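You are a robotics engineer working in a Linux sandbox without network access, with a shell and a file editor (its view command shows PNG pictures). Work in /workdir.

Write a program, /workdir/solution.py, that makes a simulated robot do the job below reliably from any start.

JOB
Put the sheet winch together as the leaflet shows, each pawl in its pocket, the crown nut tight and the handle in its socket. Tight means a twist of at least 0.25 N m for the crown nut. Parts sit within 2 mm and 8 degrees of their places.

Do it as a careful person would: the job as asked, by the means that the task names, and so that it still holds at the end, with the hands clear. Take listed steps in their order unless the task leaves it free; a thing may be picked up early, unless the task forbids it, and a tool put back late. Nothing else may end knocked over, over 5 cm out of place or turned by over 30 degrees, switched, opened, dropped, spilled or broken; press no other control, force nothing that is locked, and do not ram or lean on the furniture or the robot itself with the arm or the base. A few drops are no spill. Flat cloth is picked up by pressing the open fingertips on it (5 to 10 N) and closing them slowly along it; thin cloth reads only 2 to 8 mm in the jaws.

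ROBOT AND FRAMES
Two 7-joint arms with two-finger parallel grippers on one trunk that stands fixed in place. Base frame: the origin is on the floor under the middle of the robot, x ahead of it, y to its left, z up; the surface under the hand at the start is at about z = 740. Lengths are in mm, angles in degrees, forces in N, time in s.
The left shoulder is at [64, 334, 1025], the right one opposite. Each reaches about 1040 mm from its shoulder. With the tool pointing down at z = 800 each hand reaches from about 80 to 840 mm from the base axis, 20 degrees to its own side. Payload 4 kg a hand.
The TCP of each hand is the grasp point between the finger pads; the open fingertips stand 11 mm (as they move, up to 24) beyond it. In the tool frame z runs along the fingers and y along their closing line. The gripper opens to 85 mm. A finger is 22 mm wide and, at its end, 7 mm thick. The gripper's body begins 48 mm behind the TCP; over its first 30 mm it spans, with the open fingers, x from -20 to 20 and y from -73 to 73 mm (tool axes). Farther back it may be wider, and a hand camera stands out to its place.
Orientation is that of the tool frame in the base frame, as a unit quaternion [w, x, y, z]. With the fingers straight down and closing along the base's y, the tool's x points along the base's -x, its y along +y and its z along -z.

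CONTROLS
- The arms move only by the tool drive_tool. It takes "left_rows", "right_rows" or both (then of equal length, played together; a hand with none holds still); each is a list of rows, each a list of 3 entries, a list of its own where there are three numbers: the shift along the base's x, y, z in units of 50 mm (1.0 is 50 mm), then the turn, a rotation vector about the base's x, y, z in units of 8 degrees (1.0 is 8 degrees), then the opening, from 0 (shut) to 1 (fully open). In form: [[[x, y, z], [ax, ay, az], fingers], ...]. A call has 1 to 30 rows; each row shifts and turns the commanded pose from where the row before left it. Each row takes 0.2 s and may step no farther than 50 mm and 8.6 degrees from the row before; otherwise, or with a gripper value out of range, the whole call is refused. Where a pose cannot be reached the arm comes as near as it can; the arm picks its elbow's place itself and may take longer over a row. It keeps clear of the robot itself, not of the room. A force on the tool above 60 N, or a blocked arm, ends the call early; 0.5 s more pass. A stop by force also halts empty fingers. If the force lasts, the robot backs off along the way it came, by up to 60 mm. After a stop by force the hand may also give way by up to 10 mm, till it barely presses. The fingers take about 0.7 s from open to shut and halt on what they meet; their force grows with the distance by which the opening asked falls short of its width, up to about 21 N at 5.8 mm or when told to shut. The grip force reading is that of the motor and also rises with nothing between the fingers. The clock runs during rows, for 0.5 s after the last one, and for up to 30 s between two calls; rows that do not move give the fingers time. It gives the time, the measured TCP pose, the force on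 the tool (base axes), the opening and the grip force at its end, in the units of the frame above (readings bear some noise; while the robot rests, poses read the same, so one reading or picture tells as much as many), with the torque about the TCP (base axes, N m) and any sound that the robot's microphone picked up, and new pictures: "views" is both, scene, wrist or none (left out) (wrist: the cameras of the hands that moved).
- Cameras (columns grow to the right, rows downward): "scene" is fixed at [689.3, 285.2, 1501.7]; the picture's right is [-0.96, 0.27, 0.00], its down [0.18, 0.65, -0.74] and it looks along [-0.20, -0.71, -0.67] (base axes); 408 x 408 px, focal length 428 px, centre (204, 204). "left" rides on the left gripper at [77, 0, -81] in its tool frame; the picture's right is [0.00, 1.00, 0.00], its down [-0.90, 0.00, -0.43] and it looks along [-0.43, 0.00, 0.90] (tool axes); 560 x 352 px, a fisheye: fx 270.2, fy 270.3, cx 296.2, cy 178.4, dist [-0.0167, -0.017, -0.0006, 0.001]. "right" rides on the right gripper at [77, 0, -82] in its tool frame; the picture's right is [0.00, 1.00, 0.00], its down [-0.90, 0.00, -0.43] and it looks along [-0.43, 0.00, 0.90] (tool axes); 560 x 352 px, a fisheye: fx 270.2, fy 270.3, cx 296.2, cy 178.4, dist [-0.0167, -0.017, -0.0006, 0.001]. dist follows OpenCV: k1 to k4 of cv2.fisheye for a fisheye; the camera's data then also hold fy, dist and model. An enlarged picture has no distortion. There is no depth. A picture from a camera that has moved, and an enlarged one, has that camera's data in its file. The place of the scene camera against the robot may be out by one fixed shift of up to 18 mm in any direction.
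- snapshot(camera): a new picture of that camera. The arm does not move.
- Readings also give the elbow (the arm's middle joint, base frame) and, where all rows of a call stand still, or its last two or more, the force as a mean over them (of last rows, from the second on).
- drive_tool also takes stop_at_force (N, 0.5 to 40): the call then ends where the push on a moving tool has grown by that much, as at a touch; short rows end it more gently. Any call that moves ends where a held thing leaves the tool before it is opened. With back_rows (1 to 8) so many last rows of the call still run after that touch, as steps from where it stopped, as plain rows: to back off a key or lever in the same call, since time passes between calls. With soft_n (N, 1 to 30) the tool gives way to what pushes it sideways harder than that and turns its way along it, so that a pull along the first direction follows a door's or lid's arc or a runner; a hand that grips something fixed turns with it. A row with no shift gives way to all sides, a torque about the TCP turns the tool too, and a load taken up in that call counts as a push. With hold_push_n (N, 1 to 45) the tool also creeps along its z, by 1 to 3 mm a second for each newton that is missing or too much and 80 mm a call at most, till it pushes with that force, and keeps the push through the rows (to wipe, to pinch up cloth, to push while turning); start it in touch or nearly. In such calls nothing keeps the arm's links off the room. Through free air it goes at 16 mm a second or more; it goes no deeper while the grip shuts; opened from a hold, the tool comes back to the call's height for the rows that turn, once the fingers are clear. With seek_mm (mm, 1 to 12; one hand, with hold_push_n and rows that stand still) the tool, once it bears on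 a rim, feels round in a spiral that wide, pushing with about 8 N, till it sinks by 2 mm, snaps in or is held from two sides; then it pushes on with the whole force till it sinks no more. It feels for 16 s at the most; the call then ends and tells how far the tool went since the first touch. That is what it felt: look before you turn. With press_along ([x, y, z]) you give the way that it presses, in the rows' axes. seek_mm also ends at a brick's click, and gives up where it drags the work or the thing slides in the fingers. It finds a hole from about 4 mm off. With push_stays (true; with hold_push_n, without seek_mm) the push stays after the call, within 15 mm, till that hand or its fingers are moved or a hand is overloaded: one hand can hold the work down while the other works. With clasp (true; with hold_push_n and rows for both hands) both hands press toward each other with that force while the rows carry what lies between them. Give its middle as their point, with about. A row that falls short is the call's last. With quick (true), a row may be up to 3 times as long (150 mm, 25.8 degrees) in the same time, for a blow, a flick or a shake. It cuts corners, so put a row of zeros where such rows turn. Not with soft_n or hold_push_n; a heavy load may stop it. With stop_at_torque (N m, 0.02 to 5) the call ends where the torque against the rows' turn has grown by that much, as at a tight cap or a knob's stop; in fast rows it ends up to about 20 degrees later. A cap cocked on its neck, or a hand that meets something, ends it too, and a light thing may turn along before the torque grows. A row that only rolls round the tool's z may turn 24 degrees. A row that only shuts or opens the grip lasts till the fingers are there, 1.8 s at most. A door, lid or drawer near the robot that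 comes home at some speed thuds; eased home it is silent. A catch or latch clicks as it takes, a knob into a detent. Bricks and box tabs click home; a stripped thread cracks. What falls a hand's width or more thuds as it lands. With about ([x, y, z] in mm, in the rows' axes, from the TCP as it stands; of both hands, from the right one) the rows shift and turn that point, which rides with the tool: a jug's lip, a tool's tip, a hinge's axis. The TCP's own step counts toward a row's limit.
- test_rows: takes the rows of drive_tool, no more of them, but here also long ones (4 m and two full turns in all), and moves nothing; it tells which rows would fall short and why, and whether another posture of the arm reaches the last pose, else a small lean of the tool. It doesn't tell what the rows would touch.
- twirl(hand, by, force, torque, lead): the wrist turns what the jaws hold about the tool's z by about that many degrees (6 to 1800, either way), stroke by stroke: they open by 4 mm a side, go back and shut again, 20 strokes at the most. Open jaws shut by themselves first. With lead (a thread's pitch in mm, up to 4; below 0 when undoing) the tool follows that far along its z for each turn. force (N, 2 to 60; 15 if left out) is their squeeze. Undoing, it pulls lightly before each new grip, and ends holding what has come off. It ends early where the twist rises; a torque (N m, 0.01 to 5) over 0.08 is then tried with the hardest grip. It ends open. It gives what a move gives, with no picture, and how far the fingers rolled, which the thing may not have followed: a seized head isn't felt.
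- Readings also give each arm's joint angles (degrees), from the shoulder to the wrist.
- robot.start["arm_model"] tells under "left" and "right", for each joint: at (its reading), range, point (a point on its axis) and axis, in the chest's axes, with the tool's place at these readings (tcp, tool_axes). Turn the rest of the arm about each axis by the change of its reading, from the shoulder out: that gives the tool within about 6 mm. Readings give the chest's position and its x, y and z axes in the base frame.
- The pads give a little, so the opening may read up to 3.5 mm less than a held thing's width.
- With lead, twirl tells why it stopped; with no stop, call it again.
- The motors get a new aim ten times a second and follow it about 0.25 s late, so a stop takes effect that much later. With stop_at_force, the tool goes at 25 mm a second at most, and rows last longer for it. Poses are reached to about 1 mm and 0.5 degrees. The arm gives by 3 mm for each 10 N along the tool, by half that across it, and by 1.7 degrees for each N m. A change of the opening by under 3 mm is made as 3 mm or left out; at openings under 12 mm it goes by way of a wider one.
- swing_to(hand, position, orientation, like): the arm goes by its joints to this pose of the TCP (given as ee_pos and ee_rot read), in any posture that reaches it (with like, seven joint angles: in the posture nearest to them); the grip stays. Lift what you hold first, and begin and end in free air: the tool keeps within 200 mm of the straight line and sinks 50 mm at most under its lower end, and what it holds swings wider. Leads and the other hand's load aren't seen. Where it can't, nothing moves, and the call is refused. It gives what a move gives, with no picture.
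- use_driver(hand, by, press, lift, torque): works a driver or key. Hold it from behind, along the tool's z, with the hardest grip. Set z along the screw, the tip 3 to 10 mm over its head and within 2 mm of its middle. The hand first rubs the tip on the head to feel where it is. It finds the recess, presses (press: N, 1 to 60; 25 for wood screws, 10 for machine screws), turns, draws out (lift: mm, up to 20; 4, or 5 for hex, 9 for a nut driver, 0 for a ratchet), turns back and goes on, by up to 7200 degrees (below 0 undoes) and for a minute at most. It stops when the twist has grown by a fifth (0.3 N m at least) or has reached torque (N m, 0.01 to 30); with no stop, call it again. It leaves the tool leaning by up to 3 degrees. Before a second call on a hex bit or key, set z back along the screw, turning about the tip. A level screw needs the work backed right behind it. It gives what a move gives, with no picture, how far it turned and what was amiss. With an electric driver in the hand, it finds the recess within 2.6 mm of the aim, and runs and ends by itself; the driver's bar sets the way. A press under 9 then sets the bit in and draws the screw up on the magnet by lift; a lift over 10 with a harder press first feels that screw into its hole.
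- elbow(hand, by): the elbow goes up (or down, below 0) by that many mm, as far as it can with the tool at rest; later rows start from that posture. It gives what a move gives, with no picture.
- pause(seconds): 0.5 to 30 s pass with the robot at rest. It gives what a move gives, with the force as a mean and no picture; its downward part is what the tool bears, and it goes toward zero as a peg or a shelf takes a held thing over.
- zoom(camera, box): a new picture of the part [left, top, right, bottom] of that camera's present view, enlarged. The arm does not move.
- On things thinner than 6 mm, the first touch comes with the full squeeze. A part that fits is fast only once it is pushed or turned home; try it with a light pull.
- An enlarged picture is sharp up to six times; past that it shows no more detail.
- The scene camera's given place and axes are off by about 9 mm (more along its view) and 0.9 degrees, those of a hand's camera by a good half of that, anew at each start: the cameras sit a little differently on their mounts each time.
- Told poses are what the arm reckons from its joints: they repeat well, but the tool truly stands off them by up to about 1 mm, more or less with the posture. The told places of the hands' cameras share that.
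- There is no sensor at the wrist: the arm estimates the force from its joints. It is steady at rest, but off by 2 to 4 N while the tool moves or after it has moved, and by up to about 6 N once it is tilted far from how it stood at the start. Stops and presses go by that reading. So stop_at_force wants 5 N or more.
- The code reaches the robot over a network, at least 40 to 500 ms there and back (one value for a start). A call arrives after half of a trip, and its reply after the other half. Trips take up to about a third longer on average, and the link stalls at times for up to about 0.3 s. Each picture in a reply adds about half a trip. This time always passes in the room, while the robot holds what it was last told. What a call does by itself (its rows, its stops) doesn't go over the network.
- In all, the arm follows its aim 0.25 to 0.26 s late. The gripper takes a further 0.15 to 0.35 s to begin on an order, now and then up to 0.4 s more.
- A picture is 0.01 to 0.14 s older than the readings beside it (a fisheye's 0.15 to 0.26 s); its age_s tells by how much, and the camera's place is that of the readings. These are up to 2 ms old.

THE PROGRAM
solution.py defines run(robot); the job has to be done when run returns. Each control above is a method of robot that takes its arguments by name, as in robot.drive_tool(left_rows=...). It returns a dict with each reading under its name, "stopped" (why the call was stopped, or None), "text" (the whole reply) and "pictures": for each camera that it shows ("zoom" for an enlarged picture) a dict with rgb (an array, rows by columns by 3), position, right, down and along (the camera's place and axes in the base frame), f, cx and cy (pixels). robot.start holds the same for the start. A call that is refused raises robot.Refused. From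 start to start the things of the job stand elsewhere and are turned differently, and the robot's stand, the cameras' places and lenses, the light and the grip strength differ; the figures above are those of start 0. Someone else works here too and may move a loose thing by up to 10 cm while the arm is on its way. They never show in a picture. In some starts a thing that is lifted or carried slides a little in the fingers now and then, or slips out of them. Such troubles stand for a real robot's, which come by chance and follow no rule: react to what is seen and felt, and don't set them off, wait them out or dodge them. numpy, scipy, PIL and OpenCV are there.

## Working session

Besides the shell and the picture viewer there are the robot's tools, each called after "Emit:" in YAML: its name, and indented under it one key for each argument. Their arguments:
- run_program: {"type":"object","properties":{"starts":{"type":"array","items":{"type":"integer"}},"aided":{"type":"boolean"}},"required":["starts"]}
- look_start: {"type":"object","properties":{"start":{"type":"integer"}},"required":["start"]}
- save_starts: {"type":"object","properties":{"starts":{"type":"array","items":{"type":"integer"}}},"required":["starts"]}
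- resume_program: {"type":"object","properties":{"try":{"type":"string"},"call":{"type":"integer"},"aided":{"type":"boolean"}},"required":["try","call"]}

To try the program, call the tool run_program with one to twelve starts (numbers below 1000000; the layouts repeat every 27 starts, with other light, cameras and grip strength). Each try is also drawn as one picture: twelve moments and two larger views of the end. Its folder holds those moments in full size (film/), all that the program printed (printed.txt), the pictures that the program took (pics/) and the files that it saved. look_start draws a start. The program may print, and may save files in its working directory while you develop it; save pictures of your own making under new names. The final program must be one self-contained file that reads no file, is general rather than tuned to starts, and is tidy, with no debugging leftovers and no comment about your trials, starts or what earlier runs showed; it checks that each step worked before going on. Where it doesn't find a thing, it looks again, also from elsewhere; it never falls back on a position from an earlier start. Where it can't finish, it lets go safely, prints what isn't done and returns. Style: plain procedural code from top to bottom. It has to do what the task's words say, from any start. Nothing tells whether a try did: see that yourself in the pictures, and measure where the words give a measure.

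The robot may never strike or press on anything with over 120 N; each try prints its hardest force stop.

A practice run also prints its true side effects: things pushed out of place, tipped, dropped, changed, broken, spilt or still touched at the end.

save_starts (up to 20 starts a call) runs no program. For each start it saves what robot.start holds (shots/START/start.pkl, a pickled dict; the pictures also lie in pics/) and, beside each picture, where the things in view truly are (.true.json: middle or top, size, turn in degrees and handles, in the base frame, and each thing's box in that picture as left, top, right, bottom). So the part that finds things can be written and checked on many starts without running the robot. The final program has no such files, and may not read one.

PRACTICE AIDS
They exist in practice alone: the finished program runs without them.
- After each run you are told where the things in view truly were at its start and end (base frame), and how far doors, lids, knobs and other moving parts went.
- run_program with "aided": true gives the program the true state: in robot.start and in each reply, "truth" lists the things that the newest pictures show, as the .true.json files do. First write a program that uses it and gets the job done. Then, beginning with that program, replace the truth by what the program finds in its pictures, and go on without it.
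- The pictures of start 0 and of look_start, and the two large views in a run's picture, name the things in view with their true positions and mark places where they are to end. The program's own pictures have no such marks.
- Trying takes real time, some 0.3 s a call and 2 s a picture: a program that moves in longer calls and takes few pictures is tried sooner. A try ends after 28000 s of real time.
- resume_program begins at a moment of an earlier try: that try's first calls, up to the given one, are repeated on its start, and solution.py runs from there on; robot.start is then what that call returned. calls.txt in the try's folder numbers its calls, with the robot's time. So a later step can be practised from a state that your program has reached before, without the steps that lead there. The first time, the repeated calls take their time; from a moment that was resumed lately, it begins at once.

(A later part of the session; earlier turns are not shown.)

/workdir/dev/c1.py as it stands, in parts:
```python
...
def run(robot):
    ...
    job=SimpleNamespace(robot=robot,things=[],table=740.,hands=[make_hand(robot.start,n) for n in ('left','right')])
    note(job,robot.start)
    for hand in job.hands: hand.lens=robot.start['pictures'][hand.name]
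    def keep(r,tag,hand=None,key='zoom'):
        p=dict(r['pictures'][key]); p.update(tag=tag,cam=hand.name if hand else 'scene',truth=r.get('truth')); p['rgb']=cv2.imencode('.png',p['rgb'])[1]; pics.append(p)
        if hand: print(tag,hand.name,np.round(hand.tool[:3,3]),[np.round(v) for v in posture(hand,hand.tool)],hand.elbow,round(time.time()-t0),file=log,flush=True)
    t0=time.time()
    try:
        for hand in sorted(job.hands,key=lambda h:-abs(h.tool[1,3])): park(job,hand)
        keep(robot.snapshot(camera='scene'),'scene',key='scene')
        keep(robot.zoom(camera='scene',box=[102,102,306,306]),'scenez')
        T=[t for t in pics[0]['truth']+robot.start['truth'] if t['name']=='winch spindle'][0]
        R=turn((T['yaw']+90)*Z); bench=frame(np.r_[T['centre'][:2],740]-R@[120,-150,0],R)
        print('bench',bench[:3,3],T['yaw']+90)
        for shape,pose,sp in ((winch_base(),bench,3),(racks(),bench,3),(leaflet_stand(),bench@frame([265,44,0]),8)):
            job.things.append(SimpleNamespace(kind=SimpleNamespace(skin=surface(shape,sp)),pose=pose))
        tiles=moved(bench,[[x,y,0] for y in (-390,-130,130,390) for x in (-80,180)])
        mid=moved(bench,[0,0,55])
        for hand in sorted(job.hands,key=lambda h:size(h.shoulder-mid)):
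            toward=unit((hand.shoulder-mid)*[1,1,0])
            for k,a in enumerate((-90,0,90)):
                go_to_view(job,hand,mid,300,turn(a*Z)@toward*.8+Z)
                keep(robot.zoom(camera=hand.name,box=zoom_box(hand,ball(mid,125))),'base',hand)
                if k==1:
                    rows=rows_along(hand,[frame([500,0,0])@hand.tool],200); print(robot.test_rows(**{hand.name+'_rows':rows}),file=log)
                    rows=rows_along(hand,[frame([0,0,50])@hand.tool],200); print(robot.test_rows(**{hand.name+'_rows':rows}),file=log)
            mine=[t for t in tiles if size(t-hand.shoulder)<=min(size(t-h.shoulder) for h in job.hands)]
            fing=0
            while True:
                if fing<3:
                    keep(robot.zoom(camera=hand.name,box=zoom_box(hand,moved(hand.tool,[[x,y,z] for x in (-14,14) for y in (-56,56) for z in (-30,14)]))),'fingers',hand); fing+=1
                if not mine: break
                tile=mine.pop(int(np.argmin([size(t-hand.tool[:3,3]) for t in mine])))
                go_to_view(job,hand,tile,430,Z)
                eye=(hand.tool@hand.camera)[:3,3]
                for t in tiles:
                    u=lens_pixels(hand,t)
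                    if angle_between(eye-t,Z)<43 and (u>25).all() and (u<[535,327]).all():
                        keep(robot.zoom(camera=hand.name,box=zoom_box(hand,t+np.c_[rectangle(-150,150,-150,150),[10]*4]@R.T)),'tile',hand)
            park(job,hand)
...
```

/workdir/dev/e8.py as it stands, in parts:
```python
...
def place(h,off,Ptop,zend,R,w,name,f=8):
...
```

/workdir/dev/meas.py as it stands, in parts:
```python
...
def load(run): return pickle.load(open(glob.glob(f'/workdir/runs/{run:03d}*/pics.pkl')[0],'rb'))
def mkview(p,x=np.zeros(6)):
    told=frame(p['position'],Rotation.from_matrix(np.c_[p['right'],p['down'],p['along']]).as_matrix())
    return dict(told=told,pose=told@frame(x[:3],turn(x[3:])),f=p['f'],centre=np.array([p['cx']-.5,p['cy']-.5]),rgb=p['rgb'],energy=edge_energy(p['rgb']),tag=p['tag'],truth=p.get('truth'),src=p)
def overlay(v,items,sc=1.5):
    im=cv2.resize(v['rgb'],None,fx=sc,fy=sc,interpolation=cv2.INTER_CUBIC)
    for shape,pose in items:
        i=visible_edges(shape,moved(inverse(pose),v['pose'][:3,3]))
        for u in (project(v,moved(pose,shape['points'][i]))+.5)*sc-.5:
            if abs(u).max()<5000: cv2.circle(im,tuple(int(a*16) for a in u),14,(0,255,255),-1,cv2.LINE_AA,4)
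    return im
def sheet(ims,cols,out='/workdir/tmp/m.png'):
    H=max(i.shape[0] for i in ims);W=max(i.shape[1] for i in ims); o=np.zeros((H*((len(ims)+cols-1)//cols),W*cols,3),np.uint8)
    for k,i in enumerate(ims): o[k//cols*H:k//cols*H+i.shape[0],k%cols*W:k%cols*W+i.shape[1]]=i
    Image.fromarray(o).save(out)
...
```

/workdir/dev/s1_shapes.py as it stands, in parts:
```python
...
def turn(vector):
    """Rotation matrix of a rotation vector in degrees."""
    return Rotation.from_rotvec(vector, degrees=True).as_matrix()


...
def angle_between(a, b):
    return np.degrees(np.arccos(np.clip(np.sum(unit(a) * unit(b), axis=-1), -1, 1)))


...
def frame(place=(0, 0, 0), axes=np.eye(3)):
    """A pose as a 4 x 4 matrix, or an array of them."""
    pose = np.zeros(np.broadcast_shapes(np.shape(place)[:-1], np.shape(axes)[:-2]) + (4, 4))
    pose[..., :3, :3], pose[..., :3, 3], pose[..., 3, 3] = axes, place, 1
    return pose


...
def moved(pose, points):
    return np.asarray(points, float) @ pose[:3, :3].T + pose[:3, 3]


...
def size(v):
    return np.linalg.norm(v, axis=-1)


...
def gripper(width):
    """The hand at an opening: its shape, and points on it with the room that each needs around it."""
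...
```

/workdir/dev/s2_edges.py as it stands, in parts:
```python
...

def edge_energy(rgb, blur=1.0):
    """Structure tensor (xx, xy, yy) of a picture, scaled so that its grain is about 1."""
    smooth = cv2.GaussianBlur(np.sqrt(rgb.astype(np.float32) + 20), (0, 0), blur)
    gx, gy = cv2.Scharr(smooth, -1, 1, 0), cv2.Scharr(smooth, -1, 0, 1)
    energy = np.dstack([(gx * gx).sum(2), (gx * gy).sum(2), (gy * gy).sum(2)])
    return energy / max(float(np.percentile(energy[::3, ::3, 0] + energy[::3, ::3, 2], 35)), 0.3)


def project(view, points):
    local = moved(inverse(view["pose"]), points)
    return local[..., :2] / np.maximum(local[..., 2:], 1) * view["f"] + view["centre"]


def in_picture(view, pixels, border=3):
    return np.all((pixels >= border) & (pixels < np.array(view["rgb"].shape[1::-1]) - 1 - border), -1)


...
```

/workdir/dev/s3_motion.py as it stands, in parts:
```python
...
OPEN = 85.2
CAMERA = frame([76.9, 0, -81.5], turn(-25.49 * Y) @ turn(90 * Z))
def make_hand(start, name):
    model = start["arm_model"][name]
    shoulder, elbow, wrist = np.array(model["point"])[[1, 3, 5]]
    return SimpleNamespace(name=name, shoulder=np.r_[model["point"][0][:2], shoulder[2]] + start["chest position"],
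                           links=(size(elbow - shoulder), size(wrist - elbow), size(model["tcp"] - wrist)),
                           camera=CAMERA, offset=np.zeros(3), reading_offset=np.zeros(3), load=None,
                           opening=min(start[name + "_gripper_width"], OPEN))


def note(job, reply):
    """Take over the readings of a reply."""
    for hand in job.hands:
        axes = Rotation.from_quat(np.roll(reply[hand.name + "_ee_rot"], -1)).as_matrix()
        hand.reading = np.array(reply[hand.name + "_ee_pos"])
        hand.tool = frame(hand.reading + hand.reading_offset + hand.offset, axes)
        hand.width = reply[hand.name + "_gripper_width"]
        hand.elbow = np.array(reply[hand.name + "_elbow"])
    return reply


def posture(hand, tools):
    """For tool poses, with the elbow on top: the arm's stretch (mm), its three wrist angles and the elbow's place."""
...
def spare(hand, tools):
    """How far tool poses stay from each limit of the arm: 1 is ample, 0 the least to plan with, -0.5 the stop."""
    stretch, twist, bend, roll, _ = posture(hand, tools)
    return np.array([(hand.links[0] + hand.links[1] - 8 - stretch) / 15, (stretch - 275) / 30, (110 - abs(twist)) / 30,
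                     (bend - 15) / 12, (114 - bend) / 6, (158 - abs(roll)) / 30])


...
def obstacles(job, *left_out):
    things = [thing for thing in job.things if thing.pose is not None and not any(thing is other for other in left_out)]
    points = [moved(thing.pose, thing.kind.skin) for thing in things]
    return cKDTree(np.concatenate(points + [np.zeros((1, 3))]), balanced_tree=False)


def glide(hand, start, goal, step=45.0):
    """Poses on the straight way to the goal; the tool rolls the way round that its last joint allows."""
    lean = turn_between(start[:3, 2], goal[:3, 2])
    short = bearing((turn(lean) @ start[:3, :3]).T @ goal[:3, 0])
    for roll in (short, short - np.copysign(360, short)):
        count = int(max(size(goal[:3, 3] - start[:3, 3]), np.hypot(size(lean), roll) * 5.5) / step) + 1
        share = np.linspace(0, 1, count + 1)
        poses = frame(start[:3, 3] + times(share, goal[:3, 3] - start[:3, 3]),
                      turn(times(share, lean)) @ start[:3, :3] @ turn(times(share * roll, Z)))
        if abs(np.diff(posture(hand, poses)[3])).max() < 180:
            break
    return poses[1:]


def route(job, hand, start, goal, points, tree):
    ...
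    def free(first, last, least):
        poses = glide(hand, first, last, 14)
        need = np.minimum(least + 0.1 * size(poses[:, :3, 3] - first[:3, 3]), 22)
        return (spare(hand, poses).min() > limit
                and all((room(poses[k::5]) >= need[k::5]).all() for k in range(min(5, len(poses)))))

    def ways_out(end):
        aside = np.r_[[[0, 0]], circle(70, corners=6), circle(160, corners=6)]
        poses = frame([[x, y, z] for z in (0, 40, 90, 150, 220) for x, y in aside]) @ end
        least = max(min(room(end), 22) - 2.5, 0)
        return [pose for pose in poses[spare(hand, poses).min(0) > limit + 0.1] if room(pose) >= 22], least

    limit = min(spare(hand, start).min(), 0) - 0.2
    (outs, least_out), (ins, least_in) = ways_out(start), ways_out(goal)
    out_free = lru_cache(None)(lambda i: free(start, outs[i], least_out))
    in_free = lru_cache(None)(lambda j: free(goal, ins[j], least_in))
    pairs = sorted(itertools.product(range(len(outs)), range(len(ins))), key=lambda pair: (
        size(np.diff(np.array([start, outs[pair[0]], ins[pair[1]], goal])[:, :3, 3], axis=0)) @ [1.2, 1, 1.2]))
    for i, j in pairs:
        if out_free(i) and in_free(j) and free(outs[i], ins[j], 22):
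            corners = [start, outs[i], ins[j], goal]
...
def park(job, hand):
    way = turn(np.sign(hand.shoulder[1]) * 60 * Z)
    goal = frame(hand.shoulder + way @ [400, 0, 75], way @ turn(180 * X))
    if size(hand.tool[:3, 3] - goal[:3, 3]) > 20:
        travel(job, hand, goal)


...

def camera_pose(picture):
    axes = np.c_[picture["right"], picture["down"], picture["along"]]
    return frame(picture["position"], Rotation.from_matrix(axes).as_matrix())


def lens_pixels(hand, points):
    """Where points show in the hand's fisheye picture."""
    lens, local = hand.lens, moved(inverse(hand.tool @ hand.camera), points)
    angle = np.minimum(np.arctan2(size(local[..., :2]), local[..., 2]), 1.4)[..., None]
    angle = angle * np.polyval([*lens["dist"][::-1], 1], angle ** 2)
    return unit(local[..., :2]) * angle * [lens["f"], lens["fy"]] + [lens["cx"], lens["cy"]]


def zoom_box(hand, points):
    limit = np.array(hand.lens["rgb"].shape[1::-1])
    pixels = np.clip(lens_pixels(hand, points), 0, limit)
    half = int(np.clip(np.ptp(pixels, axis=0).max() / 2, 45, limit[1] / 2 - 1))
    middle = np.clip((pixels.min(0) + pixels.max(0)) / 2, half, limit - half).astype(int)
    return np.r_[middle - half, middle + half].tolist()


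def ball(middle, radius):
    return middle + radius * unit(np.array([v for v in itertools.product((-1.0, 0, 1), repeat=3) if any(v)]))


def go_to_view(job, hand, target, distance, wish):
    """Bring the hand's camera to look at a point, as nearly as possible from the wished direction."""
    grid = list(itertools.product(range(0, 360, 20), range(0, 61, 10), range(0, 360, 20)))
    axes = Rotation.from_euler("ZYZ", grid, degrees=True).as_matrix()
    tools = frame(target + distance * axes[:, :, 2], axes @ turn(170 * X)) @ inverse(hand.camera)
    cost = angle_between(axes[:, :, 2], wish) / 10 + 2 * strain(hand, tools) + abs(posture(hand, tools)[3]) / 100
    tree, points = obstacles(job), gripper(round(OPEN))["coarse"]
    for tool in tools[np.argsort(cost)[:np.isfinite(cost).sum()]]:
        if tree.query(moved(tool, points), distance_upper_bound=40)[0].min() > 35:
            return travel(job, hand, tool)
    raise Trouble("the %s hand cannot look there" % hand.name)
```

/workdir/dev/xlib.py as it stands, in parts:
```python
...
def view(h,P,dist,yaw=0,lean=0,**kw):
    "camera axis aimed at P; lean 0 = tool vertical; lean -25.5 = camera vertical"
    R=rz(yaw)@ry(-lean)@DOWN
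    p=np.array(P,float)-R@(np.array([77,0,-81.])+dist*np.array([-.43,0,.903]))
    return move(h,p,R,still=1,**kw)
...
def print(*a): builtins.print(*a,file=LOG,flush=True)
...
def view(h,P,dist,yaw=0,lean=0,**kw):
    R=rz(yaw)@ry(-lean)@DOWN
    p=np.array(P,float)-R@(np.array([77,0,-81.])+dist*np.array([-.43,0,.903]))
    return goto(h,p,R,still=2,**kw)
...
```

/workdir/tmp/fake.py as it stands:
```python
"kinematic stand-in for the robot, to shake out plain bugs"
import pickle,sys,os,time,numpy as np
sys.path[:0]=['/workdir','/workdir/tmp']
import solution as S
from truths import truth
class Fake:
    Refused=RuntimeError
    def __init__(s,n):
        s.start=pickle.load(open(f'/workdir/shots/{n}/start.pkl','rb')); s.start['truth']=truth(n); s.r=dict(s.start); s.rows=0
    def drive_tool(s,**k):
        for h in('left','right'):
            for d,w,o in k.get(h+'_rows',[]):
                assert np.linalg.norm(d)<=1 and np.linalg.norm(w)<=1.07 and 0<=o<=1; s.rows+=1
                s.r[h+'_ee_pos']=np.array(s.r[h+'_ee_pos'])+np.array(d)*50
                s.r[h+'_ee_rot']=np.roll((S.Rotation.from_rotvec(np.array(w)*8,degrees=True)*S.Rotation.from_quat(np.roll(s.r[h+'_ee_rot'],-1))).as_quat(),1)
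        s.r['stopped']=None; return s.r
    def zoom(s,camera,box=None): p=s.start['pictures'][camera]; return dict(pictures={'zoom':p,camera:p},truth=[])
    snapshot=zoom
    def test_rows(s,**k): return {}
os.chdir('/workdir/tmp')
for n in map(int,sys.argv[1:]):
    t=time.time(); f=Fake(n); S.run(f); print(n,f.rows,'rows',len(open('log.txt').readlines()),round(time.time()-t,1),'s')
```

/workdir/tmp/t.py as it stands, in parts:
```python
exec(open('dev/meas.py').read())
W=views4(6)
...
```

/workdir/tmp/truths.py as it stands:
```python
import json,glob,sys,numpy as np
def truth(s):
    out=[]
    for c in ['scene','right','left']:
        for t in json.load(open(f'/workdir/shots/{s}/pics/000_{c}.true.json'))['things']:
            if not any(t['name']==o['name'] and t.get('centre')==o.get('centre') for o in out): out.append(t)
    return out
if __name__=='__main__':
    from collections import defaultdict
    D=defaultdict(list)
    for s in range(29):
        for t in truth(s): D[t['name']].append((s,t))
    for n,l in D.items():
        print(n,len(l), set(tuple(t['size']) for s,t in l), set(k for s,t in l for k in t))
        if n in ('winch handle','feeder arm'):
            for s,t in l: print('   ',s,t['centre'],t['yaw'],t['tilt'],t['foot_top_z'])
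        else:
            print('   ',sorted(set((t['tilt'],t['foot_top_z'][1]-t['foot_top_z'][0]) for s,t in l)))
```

View /workdir/tmp/m.png

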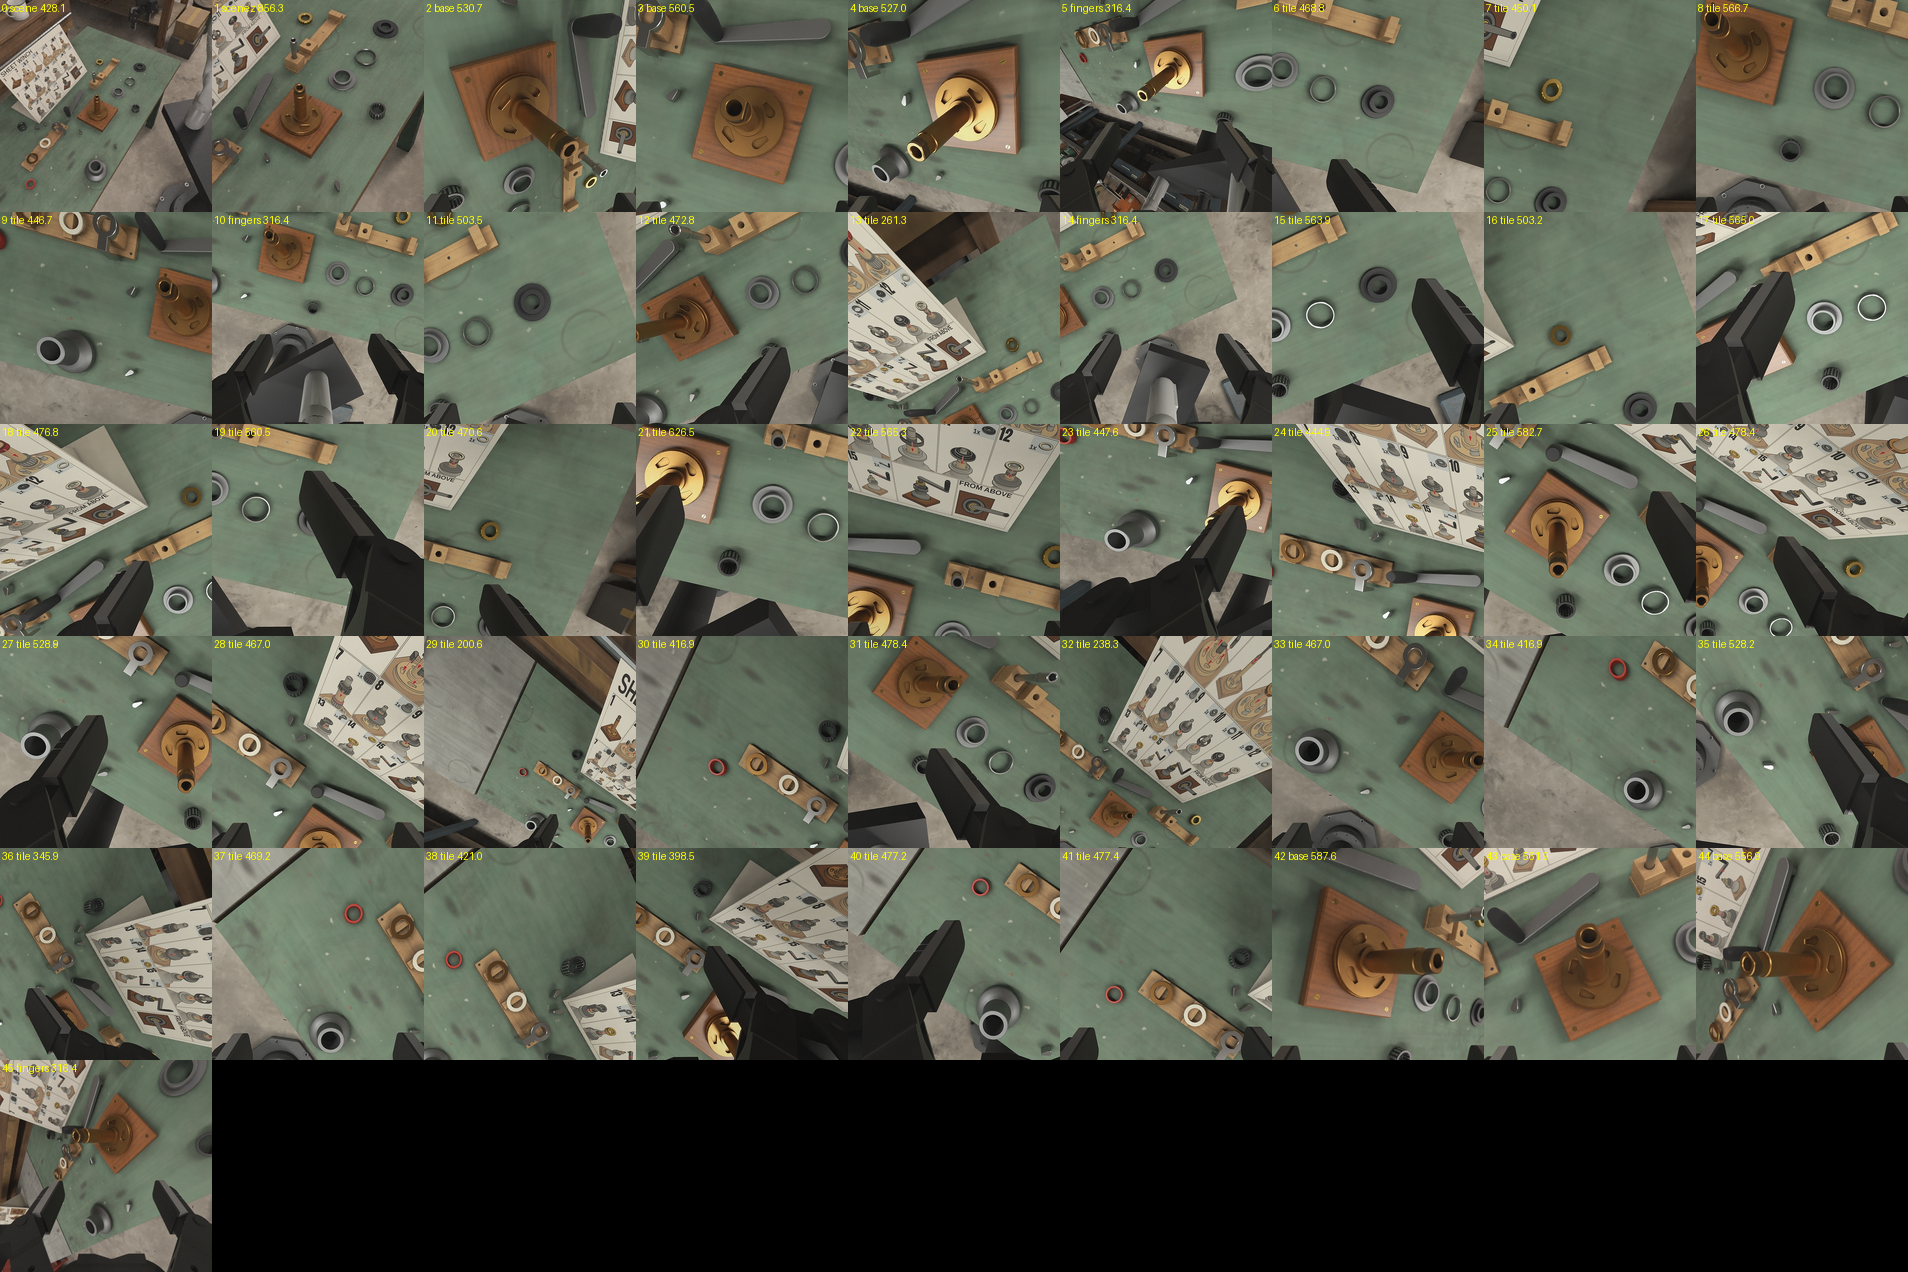

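```bash
cd /workdir; python3 - <<'EOF'
s=open('dev/s3_motion.py').read()
s=s.replace("""camera=CAMERA, offset""","""roll_sign=-np.sign(np.dot(model["axis"][6], model["tool_axes"][2])),
                           camera=CAMERA, offset""")
s=s.replace("""        hand.elbow = np.array""","""        hand.roll = hand.roll_sign * reply[hand.name + "_joint angles"][6]
        hand.elbow = np.array""")
s=s.replace("""        if abs(np.diff(posture(hand, poses)[3])).max() < 180:
            break""","""        rolls = posture(hand, poses)[3]
        if abs(np.unwrap(np.r_[hand.roll if start is hand.tool else 0, rolls], period=360)[-1]) < 180:
            break""")
s=s.replace("limit = min(spare(hand, start).min(), 0) - 0.2","limit = np.minimum(spare(hand, start), 0)[:, None] - 0.2")
s=s.replace("spare(hand, poses).min() > limit\n","(spare(hand, poses) > limit).all()\n")
s=s.replace("poses[spare(hand, poses).min(0) > limit + 0.1]","poses[(spare(hand, poses) > limit + 0.1).all(0)]")
s=s.replace("def go_to_view(job, hand, target, distance, wish):","def go_to_view(job, hand, target, distance, wish, heading=None):")
s=s.replace("""    tree, points = obstacles(job), gripper(round(OPEN))""","""    if heading is not None:
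        cost += angle_between(tools[:, :3, 1], np.cross(heading, Z)) / 20
    tree, points = obstacles(job), gripper(round(OPEN))""")
open('dev/s3_motion.py','w').write(s)
s=open('dev/c1.py').read()
a=s.index("                if k==1:"); b=s.index("            park(job,hand)\n    finally")
s=s[:a]+'''                if k==1:
                    for sg in (-1,1): keep(robot.zoom(camera=hand.name,box=zoom_box(hand,ball(moved(hand.tool,[5,46*sg,-6]),30))),'fingers',hand)
            mine=[t for t in tiles if size(t-hand.shoulder)<=min(size(t-h.shoulder) for h in job.hands)]
            while mine:
                tile=mine.pop(int(np.argmin([size(t-hand.tool[:3,3]) for t in mine])))
                go_to_view(job,hand,tile,400,Z,bench[:3,0])
                for left,top in itertools.product((-195,-65,65),(0,125)):
                    left+=int(hand.lens['cx']); keep(robot.zoom(camera=hand.name,box=[left,top,left+130,top+130]),'tile',hand)
'''+s[b:]
s=s.replace("for x in (-80,180)","for x in (-60,180)").replace("ball(mid,125)","ball(mid,105)")
open('dev/c1.py','w').write(s)
EOF
cat dev/s1_shapes.py dev/s2_edges.py dev/s3_motion.py dev/c1.py > solution.py; export OMP_NUM_THREADS=1; python3 tmp/fake.py $(seq 0 26) 2>&1 | paste - - | awk '{printf "%s ",$(NF-4)}'
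```

```text
238 Traceback <module> "/workdir/solution.py", awk: cmd. line:1: (FILENAME=- FNR=5) fatal: attempt to access field -2
```

Emit:
run_program:
  starts: [27,32]
  aided: true

```text
start 27: the program ran to its end; ended at 71 s after 79 calls; force stops 0; side effects: none; picture: runs/014_start27/film.png
truly, at the start (base frame, mm): pawl middle [467.0, -287.0, 747.0], turned 0.0 degrees; pawl middle [814.0, -468.0, 747.0], turned 65.0 degrees; pawl middle [612.0, -397.0, 747.0], turned -167.0 degrees; pawl middle [772.0, -484.0, 747.0], turned 15.0 degrees; winch spindle middle [488.0, -672.0, 796.0], turned -135.0 degrees; thrust washer middle [837.0, -307.0, 759.0], turned -129.0 degrees; roller bearing middle [315.0, -466.0, 751.0], turned 125.0 degrees; bearing spacer middle [851.0, -202.0, 745.0], turned -2.0 degrees; roller bearing middle [882.0, -489.0, 751.0], turned -18.0 degrees; winch drum middle [576.0, -196.0, 768.0], turned -67.0 degrees; wide-bore jaw middle [373.0, -595.0, 748.0], turned -158.0 degrees; stripper ring middle [287.0, -655.0, 745.0], turned 148.0 degrees; crown jaw middle [197.0, -754.0, 747.0], turned -99.0 degrees; nylon washer middle [777.0, -371.0, 759.0], turned -134.0 degrees; feeder arm middle [706.0, -424.0, 767.0], turned -135.0 degrees; winch handle middle [614.0, -566.0, 781.0], turned 57.0 degrees
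truly, at the end (base frame, mm): pawl middle [467.0, -287.0, 747.0], turned 0.0 degrees; pawl middle [814.0, -468.0, 747.0], turned 65.0 degrees; pawl middle [612.0, -397.0, 747.0], turned -167.0 degrees; pawl middle [772.0, -484.0, 747.0], turned 15.0 degrees; winch spindle middle [488.0, -672.0, 796.0], turned -135.0 degrees; thrust washer middle [837.0, -307.0, 759.0], turned -129.0 degrees; roller bearing middle [315.0, -466.0, 751.0], turned 125.0 degrees; bearing spacer middle [851.0, -202.0, 745.0], turned -2.0 degrees; roller bearing middle [882.0, -489.0, 751.0], turned -18.0 degrees; winch drum middle [576.0, -196.0, 768.0], turned -67.0 degrees; wide-bore jaw middle [373.0, -595.0, 748.0], turned -158.0 degrees; stripper ring middle [287.0, -655.0, 745.0], turned 148.0 degrees; crown jaw middle [197.0, -754.0, 747.0], turned -99.0 degrees; nylon washer middle [777.0, -371.0, 759.0], turned -134.0 degrees; feeder arm middle [706.0, -424.0, 767.0], turned -135.0 degrees; winch handle middle [614.0, -566.0, 781.0], turned 57.0 degrees
bench [ 509.21320344 -481.08116908  740.        ] -45.0

start 32: the program ran to its end; ended at 73 s after 80 calls; force stops 0; side effects: none; picture: runs/014_start32/film.png
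truly, at the start (base frame, mm): pawl middle [476.0, 185.0, 747.0], turned 157.0 degrees; pawl middle [554.0, 113.0, 747.0], turned -163.0 degrees; pawl middle [563.0, 210.0, 747.0], turned -110.0 degrees; pawl middle [777.0, 401.0, 747.0], turned 7.0 degrees; winch spindle middle [770.0, -180.0, 796.0], turned -90.0 degrees; thrust washer middle [760.0, 333.0, 759.0], turned -92.0 degrees; roller bearing middle [498.0, 251.0, 751.0], turned -10.0 degrees; bearing spacer middle [655.0, 139.0, 745.0], turned 122.0 degrees; roller bearing middle [815.0, 19.0, 751.0], turned 71.0 degrees; winch drum middle [553.0, 368.0, 768.0], turned 74.0 degrees; wide-bore jaw middle [480.0, 100.0, 748.0], turned 165.0 degrees; stripper ring middle [539.0, -310.0, 745.0], turned 8.0 degrees; crown jaw middle [598.0, -429.0, 747.0], turned -143.0 degrees; nylon washer middle [760.0, 245.0, 759.0], turned -90.0 degrees; feeder arm middle [757.0, -75.0, 745.0], turned -33.0 degrees; winch handle middle [516.0, -137.0, 754.0], turned 101.0 degrees
truly, at the end (base frame, mm): pawl middle [476.0, 185.0, 747.0], turned 157.0 degrees; pawl middle [554.0, 113.0, 747.0], turned -163.0 degrees; pawl middle [563.0, 210.0, 747.0], turned -110.0 degrees; pawl middle [777.0, 401.0, 747.0], turned 7.0 degrees; winch spindle middle [770.0, -180.0, 796.0], turned -90.0 degrees; thrust washer middle [760.0, 333.0, 759.0], turned -92.0 degrees; roller bearing middle [498.0, 251.0, 751.0], turned -10.0 degrees; bearing spacer middle [655.0, 139.0, 745.0], turned 122.0 degrees; roller bearing middle [815.0, 19.0, 751.0], turned 71.0 degrees; winch drum middle [553.0, 368.0, 768.0], turned 74.0 degrees; wide-bore jaw middle [480.0, 100.0, 748.0], turned 165.0 degrees; stripper ring middle [539.0,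 -310.0, 745.0], turned 8.0 degrees; crown jaw middle [598.0, -429.0, 747.0], turned -143.0 degrees; nylon washer middle [760.0, 245.0, 759.0], turned -90.0 degrees; feeder arm middle [757.0, -75.0, 745.0], turned -33.0 degrees; winch handle middle [516.0, -137.0, 754.0], turned 101.0 degrees
bench [650. -30. 740.] 0.0
```

```bash
cd /workdir; python3 - <<'EOF'
s=open('tmp/fake.py').read()
s=s.replace("        s.r['stopped']=None; return s.r","""            if h+'_rows' in k:
                H=S.make_hand(s.start,h); T=S.frame(s.r[h+'_ee_pos'],S.Rotation.from_quat(np.roll(s.r[h+'_ee_rot'],-1)).as_matrix()); p=S.posture(H,T)
                s.r[h+'_joint angles']=[0]*6+[H.roll_sign*p[3]]; s.r[h+'_elbow']=p[4]
        s.r['stopped']=None; return s.r""")
open('tmp/fake.py','w').write(s)
s=open('dev/s2_edges.py').read()
a=s.index('def edge_energy'); b=s.index('def project')
s=s[:a]+'''def camera_pose(picture):
    axes = np.c_[picture["right"], picture["down"], picture["along"]]
    return frame(picture["position"], Rotation.from_matrix(axes).as_matrix())


def make_view(pictures):
    """One view out of enlarged pictures taken from one place. Its energy is the structure tensor (xx, xy, yy),
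    scaled so that the grain is about 1, and zero where no picture reaches."""
    f = float(np.median([picture["f"] for picture in pictures]))
    spans = np.array([([[0, 0], p["rgb"].shape[1::-1]] - np.array([p["cx"], p["cy"]])) * f / p["f"] for p in pictures])
    corner = spans[:, 0].min(0)
    width, height = np.round(spans[:, 1].max(0) - corner).astype(int)
    rgb, seen = np.zeros((height, width, 3), np.uint8), np.zeros((height, width), np.uint8)
    for picture, span in zip(pictures, spans):
        scale = f / picture["f"]
        warp = np.c_[scale * np.eye(2), span[0] - corner + (scale - 1) / 2]
        inside = cv2.warpAffine(np.ones(picture["rgb"].shape[:2], np.uint8), warp, (width, height), flags=cv2.INTER_NEAREST)
        warped = cv2.warpAffine(np.ascontiguousarray(picture["rgb"], np.uint8), warp, (width, height),
                                flags=cv2.INTER_CUBIC, borderMode=cv2.BORDER_REPLICATE)
        rgb[inside > 0], seen = warped[inside > 0], seen | inside
    seen = cv2.erode(seen, np.ones((9, 9), np.uint8), borderValue=0)
    smooth = cv2.GaussianBlur(np.sqrt(rgb.astype(np.float32) + 20), (0, 0), 1.0)
    gx, gy = cv2.Scharr(smooth, -1, 1, 0), cv2.Scharr(smooth, -1, 0, 1)
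    energy = np.dstack([(gx * gx).sum(2), (gx * gy).sum(2), (gy * gy).sum(2)]) * seen[..., None]
    grain = max(float(np.percentile((energy[..., 0] + energy[..., 2])[seen > 0][::7], 35)), 0.3)
    return dict(pose=camera_pose(pictures[-1]), f=f, centre=-corner - 0.5, rgb=rgb, seen=seen, energy=energy / grain)


'''+s[b:]
s=s.replace('''def in_picture(view, pixels, border=3):
    return np.all((pixels >= border) & (pixels < np.array(view["rgb"].shape[1::-1]) - 1 - border), -1)
''','''def pick_pixels(image, pixels):
    column, row = np.moveaxis(np.clip(np.round(pixels), 0, np.array(image.shape[1::-1]) - 1).astype(int), -1, 0)
    return image[row, column]
''')
open('dev/s2_edges.py','w').write(s)
s=open('dev/s3_motion.py').read()
a=s.index('def camera_pose'); b=s.index('def lens_pixels')
open('dev/s3_motion.py','w').write(s[:a]+s[b:])
s=open('dev/meas.py').read()
a=s.index('def mkview'); b=s.index('def overlay')
s=s[:a]+'''def in_picture(v,u): return pick_pixels(v['seen'],u)>0
def mkview(p,x=np.zeros(6)):
    P=p if isinstance(p,list) else [p]; v=make_view(P); p=P[-1]
    v.update(told=v['pose'],pose=v['pose']@frame(x[:3],turn(x[3:])),tag=p['tag'],truth=p.get('truth'),cam=p['cam']); return v
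def data(start,tags='base|fingers|tile|scenez'):
    D=pickle.load(open(sorted(glob.glob(f'/workdir/runs/*_start{start}/data.pkl'))[-1],'rb')); G=[]; T=[]
    for p in D['pics']:
        for t in p['truth'] or []:
            if not any(t['name']==o['name'] and size(np.subtract(t['centre'],o['centre']))<4 for o in T): T.append(t)
        if p['tag'] not in tags.split('|'): continue
        p['rgb']=cv2.imdecode(p['rgb'],1)
        if G and G[-1][0]['tag']==p['tag'] and size(G[-1][0]['position']-p['position'])<3: G[-1].append(p)
        else: G.append([p])
    return [mkview(g) for g in G],D['bench'],T
'''+s[b:]
open('dev/meas.py','w').write(s)
EOF
export OMP_NUM_THREADS=1; python3 tmp/fake.py $(seq 0 26) 2>&1 | paste - - | awk '{printf "%s ",$(NF-4)}'; python3 - <<'EOF'
exec(open('dev/meas.py').read())
import time; t=time.time()
V,B,T=data(27); print(time.time()-t,[(v['tag'],v['rgb'].shape,round(v['f'])) for v in V])
sheet([cv2.resize(v['rgb'],None,fx=.4,fy=.4,interpolation=cv2.INTER_AREA) for v in V if v['tag']=='tile'],2)
D=pickle.load(open('runs/014_start27/data.pkl','rb'))
for p in D['pics'][5:13]: print(p['position'],p['along'].tolist(),p['f'],p['cx'],p['cy'])
EOF
```

```text
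238 238 236 263 257 259 259 257 257 259 259 282 259 238 238 282 257 263 239 262 259 282 259 259 263 259 259 11.165678977966309 [('scenez', (408, 408, 3), 856), ('base', (560, 560, 3), 689), ('base', (560, 560, 3), 714), ('fingers', (566, 1345, 3), 692), ('base', (560, 560, 3), 686), ('tile', (1220, 1917, 3), 810), ('tile', (1220, 1917, 3), 810), ('tile', (1220, 1917, 3), 810), ('tile', (1220, 1917, 3), 810), ('tile', (1220, 1917, 3), 810), ('tile', (1220, 1917, 3), 810), ('tile', (1220, 1917, 3), 810), ('tile', (1220, 1917, 3), 810), ('base', (560, 560, 3), 738), ('base', (560, 560, 3), 714), ('fingers', (570, 1372, 3), 723), ('base', (560, 560, 3), 716)]
[ 459.8 -498.5 1090.5] [0.0097, 0.1403, -0.99] 685.3 -104.5 -4.8
[ 476.  -671.5 1024.5] [-0.0109, 0.7332, -0.6799] 686.1 280.4 430.8
[ 374.8 -532.8 1138.3] [-0.1086, 0.1414, -0.984] 598.7 709.2 659.3
[ 374.8 -532.8 1138.3] [-0.1087, 0.1415, -0.9839] 809.3 759.4 232.4
[ 375.  -532.3 1139.1] [-0.1096, 0.1367, -0.9845] 889.9 280.5 720.8
[ 375.1 -531.7 1138.7] [-0.1105, 0.1336, -0.9848] 1106.6 280.9 228.0
[ 375.1 -531.6 1138.7] [-0.1106, 0.1334, -0.9849] 599.9 -148.7 659.5
[ 375.1 -531.6 1138.7] [-0.1106, 0.1333, -0.9849] 811.1 -198.9 232.3
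```

View /workdir/tmp/m.png

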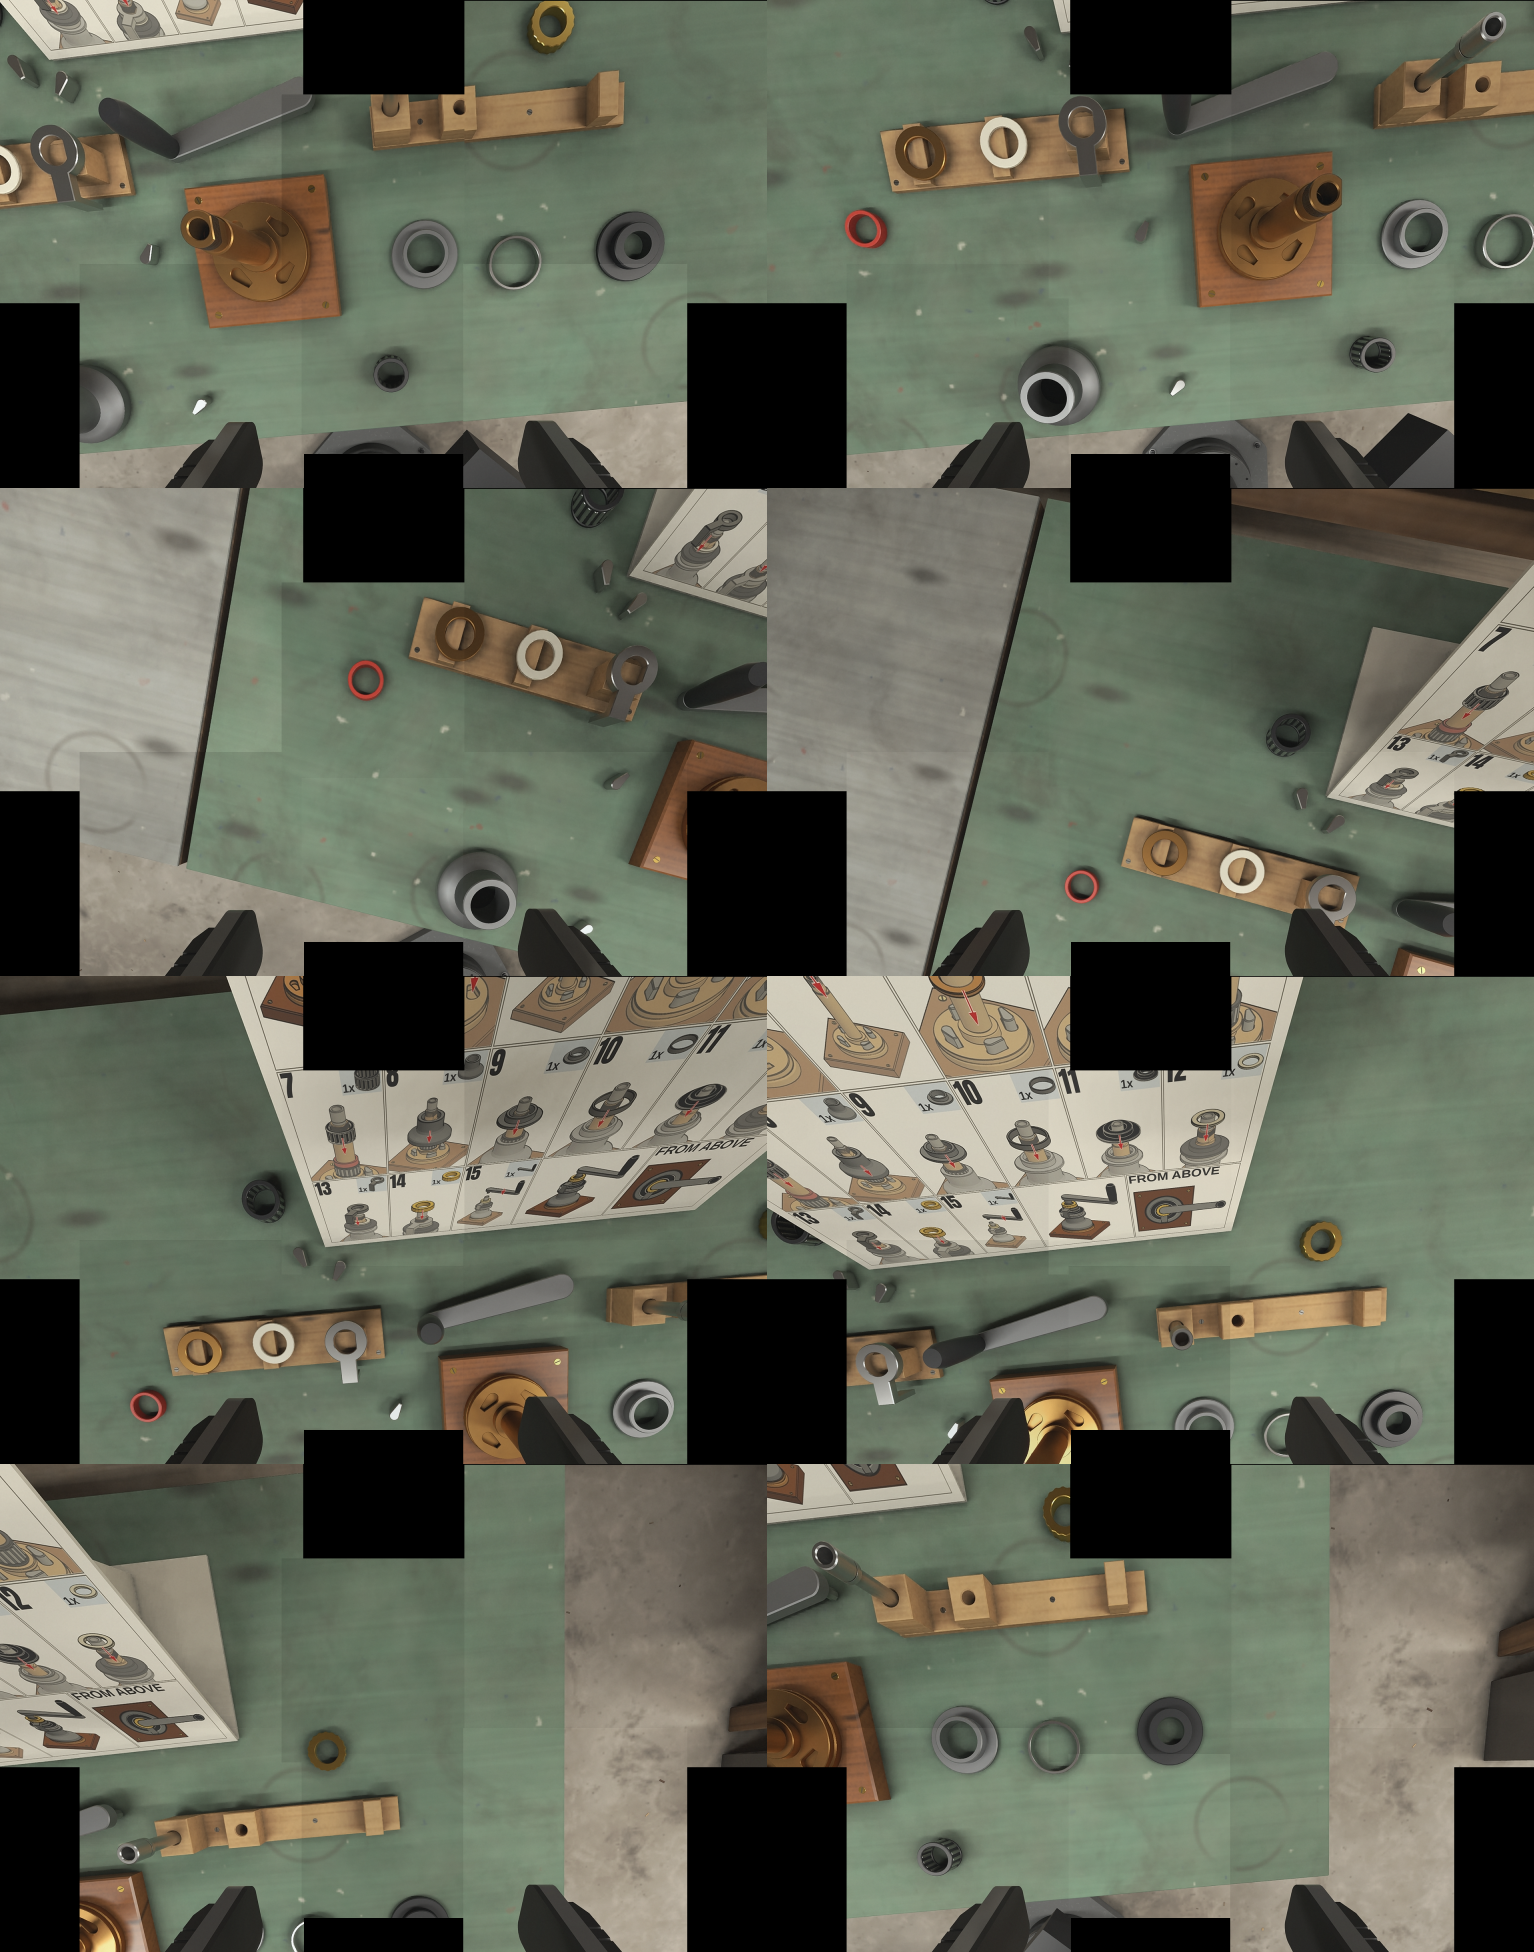

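```bash
cd /workdir
python3 - <<'EOF'
import pickle,numpy as np
for n in (27,32):
    P=[p for p in pickle.load(open(f'runs/014_start{n}/data.pkl','rb'))['pics'] if p['tag']=='tile']
    for k in range(0,len(P),6): print(n,[round(float(np.linalg.norm(p['position']-P[k]['position'])),1) for p in P[k:k+6]],[round(float(np.degrees(np.linalg.norm(p['along']-P[k]['along']))),2) for p in P[k:k+6]])
EOF
sed -n 10,24p runs/014_start27/calls.txt; sed -E 's/np.float64\(([^)]*)\)/\1/g' runs/014_start27/log.txt | awk '!seen[substr($0,1,30)]++' | cut -c1-200
```

```text
27 [0.0, 0.0, 1.0, 1.2, 1.3, 1.3] [0.0, 0.01, 0.28, 0.46, 0.48, 0.48]
27 [0.0, 0.0, 0.1, 0.1, 0.1, 0.2] [0.0, 0.01, 0.01, 0.01, 0.02, 0.02]
27 [0.0, 0.0, 0.0, 0.1, 0.2, 0.2] [0.0, 0.0, 0.01, 0.01, 0.01, 0.01]
27 [0.0, 0.0, 0.1, 0.2, 0.2, 0.2] [0.0, 0.01, 0.01, 0.01, 0.01, 0.01]
27 [0.0, 0.0, 0.0, 0.0, 0.1, 0.1] [0.0, 0.01, 0.01, 0.01, 0.01, 0.01]
27 [0.0, 0.1, 0.1, 0.2, 0.2, 0.2] [0.0, 0.01, 0.01, 0.01, 0.02, 0.02]
27 [0.0, 0.1, 0.1, 0.1, 0.1, 0.2] [0.0, 0.0, 0.0, 0.0, 0.01, 0.01]
27 [0.0, 0.0, 0.1, 0.1, 0.2, 0.2] [0.0, 0.01, 0.01, 0.02, 0.02, 0.02]
32 [0.0, 0.1, 0.2, 0.2, 0.2, 0.2] [0.0, 0.01, 0.01, 0.02, 0.02, 0.02]
32 [0.0, 0.1, 0.2, 0.2, 0.2, 0.2] [0.0, 0.0, 0.01, 0.01, 0.0, 0.01]
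32 [0.0, 0.1, 0.1, 0.1, 0.1, 0.1] [0.0, 0.01, 0.01, 0.01, 0.01, 0.01]
32 [0.0, 0.0, 0.1, 0.2, 0.2, 0.2] [0.0, 0.01, 0.01, 0.02, 0.02, 0.02]
32 [0.0, 0.1, 0.1, 0.1, 0.1, 0.1] [0.0, 0.01, 0.01, 0.01, 0.01, 0.01]
32 [0.0, 0.1, 0.1, 0.1, 0.1, 0.1] [0.0, 0.01, 0.01, 0.01, 0.01, 0.01]
32 [0.0, 0.1, 0.1, 0.2, 0.2, 0.2] [0.0, 0.01, 0.01, 0.02, 0.02, 0.02]
32 [0.0, 0.2, 0.3, 0.3, 0.4, 0.4] [0.0, 0.01, 0.02, 0.02, 0.02, 0.03]
10 19.8 s zoom
11 19.9 s zoom
12 22.5 s drive_tool
13 22.6 s zoom
14 25.3 s drive_tool
15 25.3 s zoom
16 25.5 s zoom
17 25.6 s zoom
18 25.7 s zoom
19 25.9 s zoom
20 26.0 s zoom
21 28.5 s drive_tool
22 28.6 s zoom
23 28.7 s zoom
24 28.9 s zoom
base right [ 488. -373.  970.] [459.0, -37.0, 62.0, -2.0, array([ 208., -286., 1416.])] [ 201.1 -263.  1415. ] 11
base right [ 431. -466.  988.] [369.0, 8.0, 34.0, -1.0, array([  71., -335., 1445.])] [  70.9 -335.  1444.8] 14
fingers right [ 431. -466.  988.] [369.0, 8.0, 34.0, -1.0, array([  71., -335., 1445.])] [  70.9 -335.  1444.8] 15
base right [ 452. -576.  971.] [533.0, 31.0, 75.0, 10.0, array([ 193., -499., 1386.])] [ 253.9 -455.9 1375.9] 18
tile right [ 342. -491. 1040.] [400.0, -8.0, 57.0, -30.0, array([  15., -310., 1443.])] [   5. -335. 1442.] 20
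tile right [ 525. -307. 1041.] [526.0, -15.0, 67.0, -67.0, array([ 178., -305., 1428.])] [ 177.  -301.9 1427.9] 25
tile right [ 697. -137. 1041.] [689.0, -12.0, 84.0, -53.0, array([ 336., -216., 1321.])] [ 338.  -221.1 1321. ] 30
tile right [ 816. -307. 1028.] [698.0, -11.0, 71.0, -38.0, array([ 381., -297., 1294.])] [ 381.9 -301.9 1295.1] 35
tile right [ 694. -476. 1042.] [666.0, -10.0, 77.0, -43.0, array([ 329., -368., 1346.])] [ 330.  -366.1 1345.9] 40
tile right [ 511. -661. 1041.] [573.0, -5.0, 62.0, -18.0, array([ 203., -426., 1409.])] [ 201.8 -428.  1409. ] 45
tile right [ 327. -845. 1041.] [590.0, 4.0, 64.0, 16.0, array([ 142., -503., 1399.])] [ 144.  -502.1 1400.1] 50
tile right [ 158. -674. 1041.] [424.0, 9.0, 57.0, 35.0, array([  58., -317., 1445.])] [  50.8 -319.  1445. ] 55
base left [ 527. -343.  950.] [695.0, -39.0, 59.0, 5.0, array([ 326.,   77., 1230.])] [ 318.1   68.1 1229.9] 63
base left [ 459. -375.  966.] [661.0, -4.0, 42.0, -13.0, array([ 226.,   50., 1291.])] [ 193.2   29.  1286. ] 65
fingers left [ 459. -375.  966.] [661.0, -4.0, 42.0, -13.0, array([ 226.,   50., 1291.])] [ 193.2   29.  1286. ] 66
base left [ 380. -428.  949.] [704.0, 39.0, 62.0, -4.0, array([ 130.,  -38., 1216.])] [  72.2  -53.  1199. ] 69
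```

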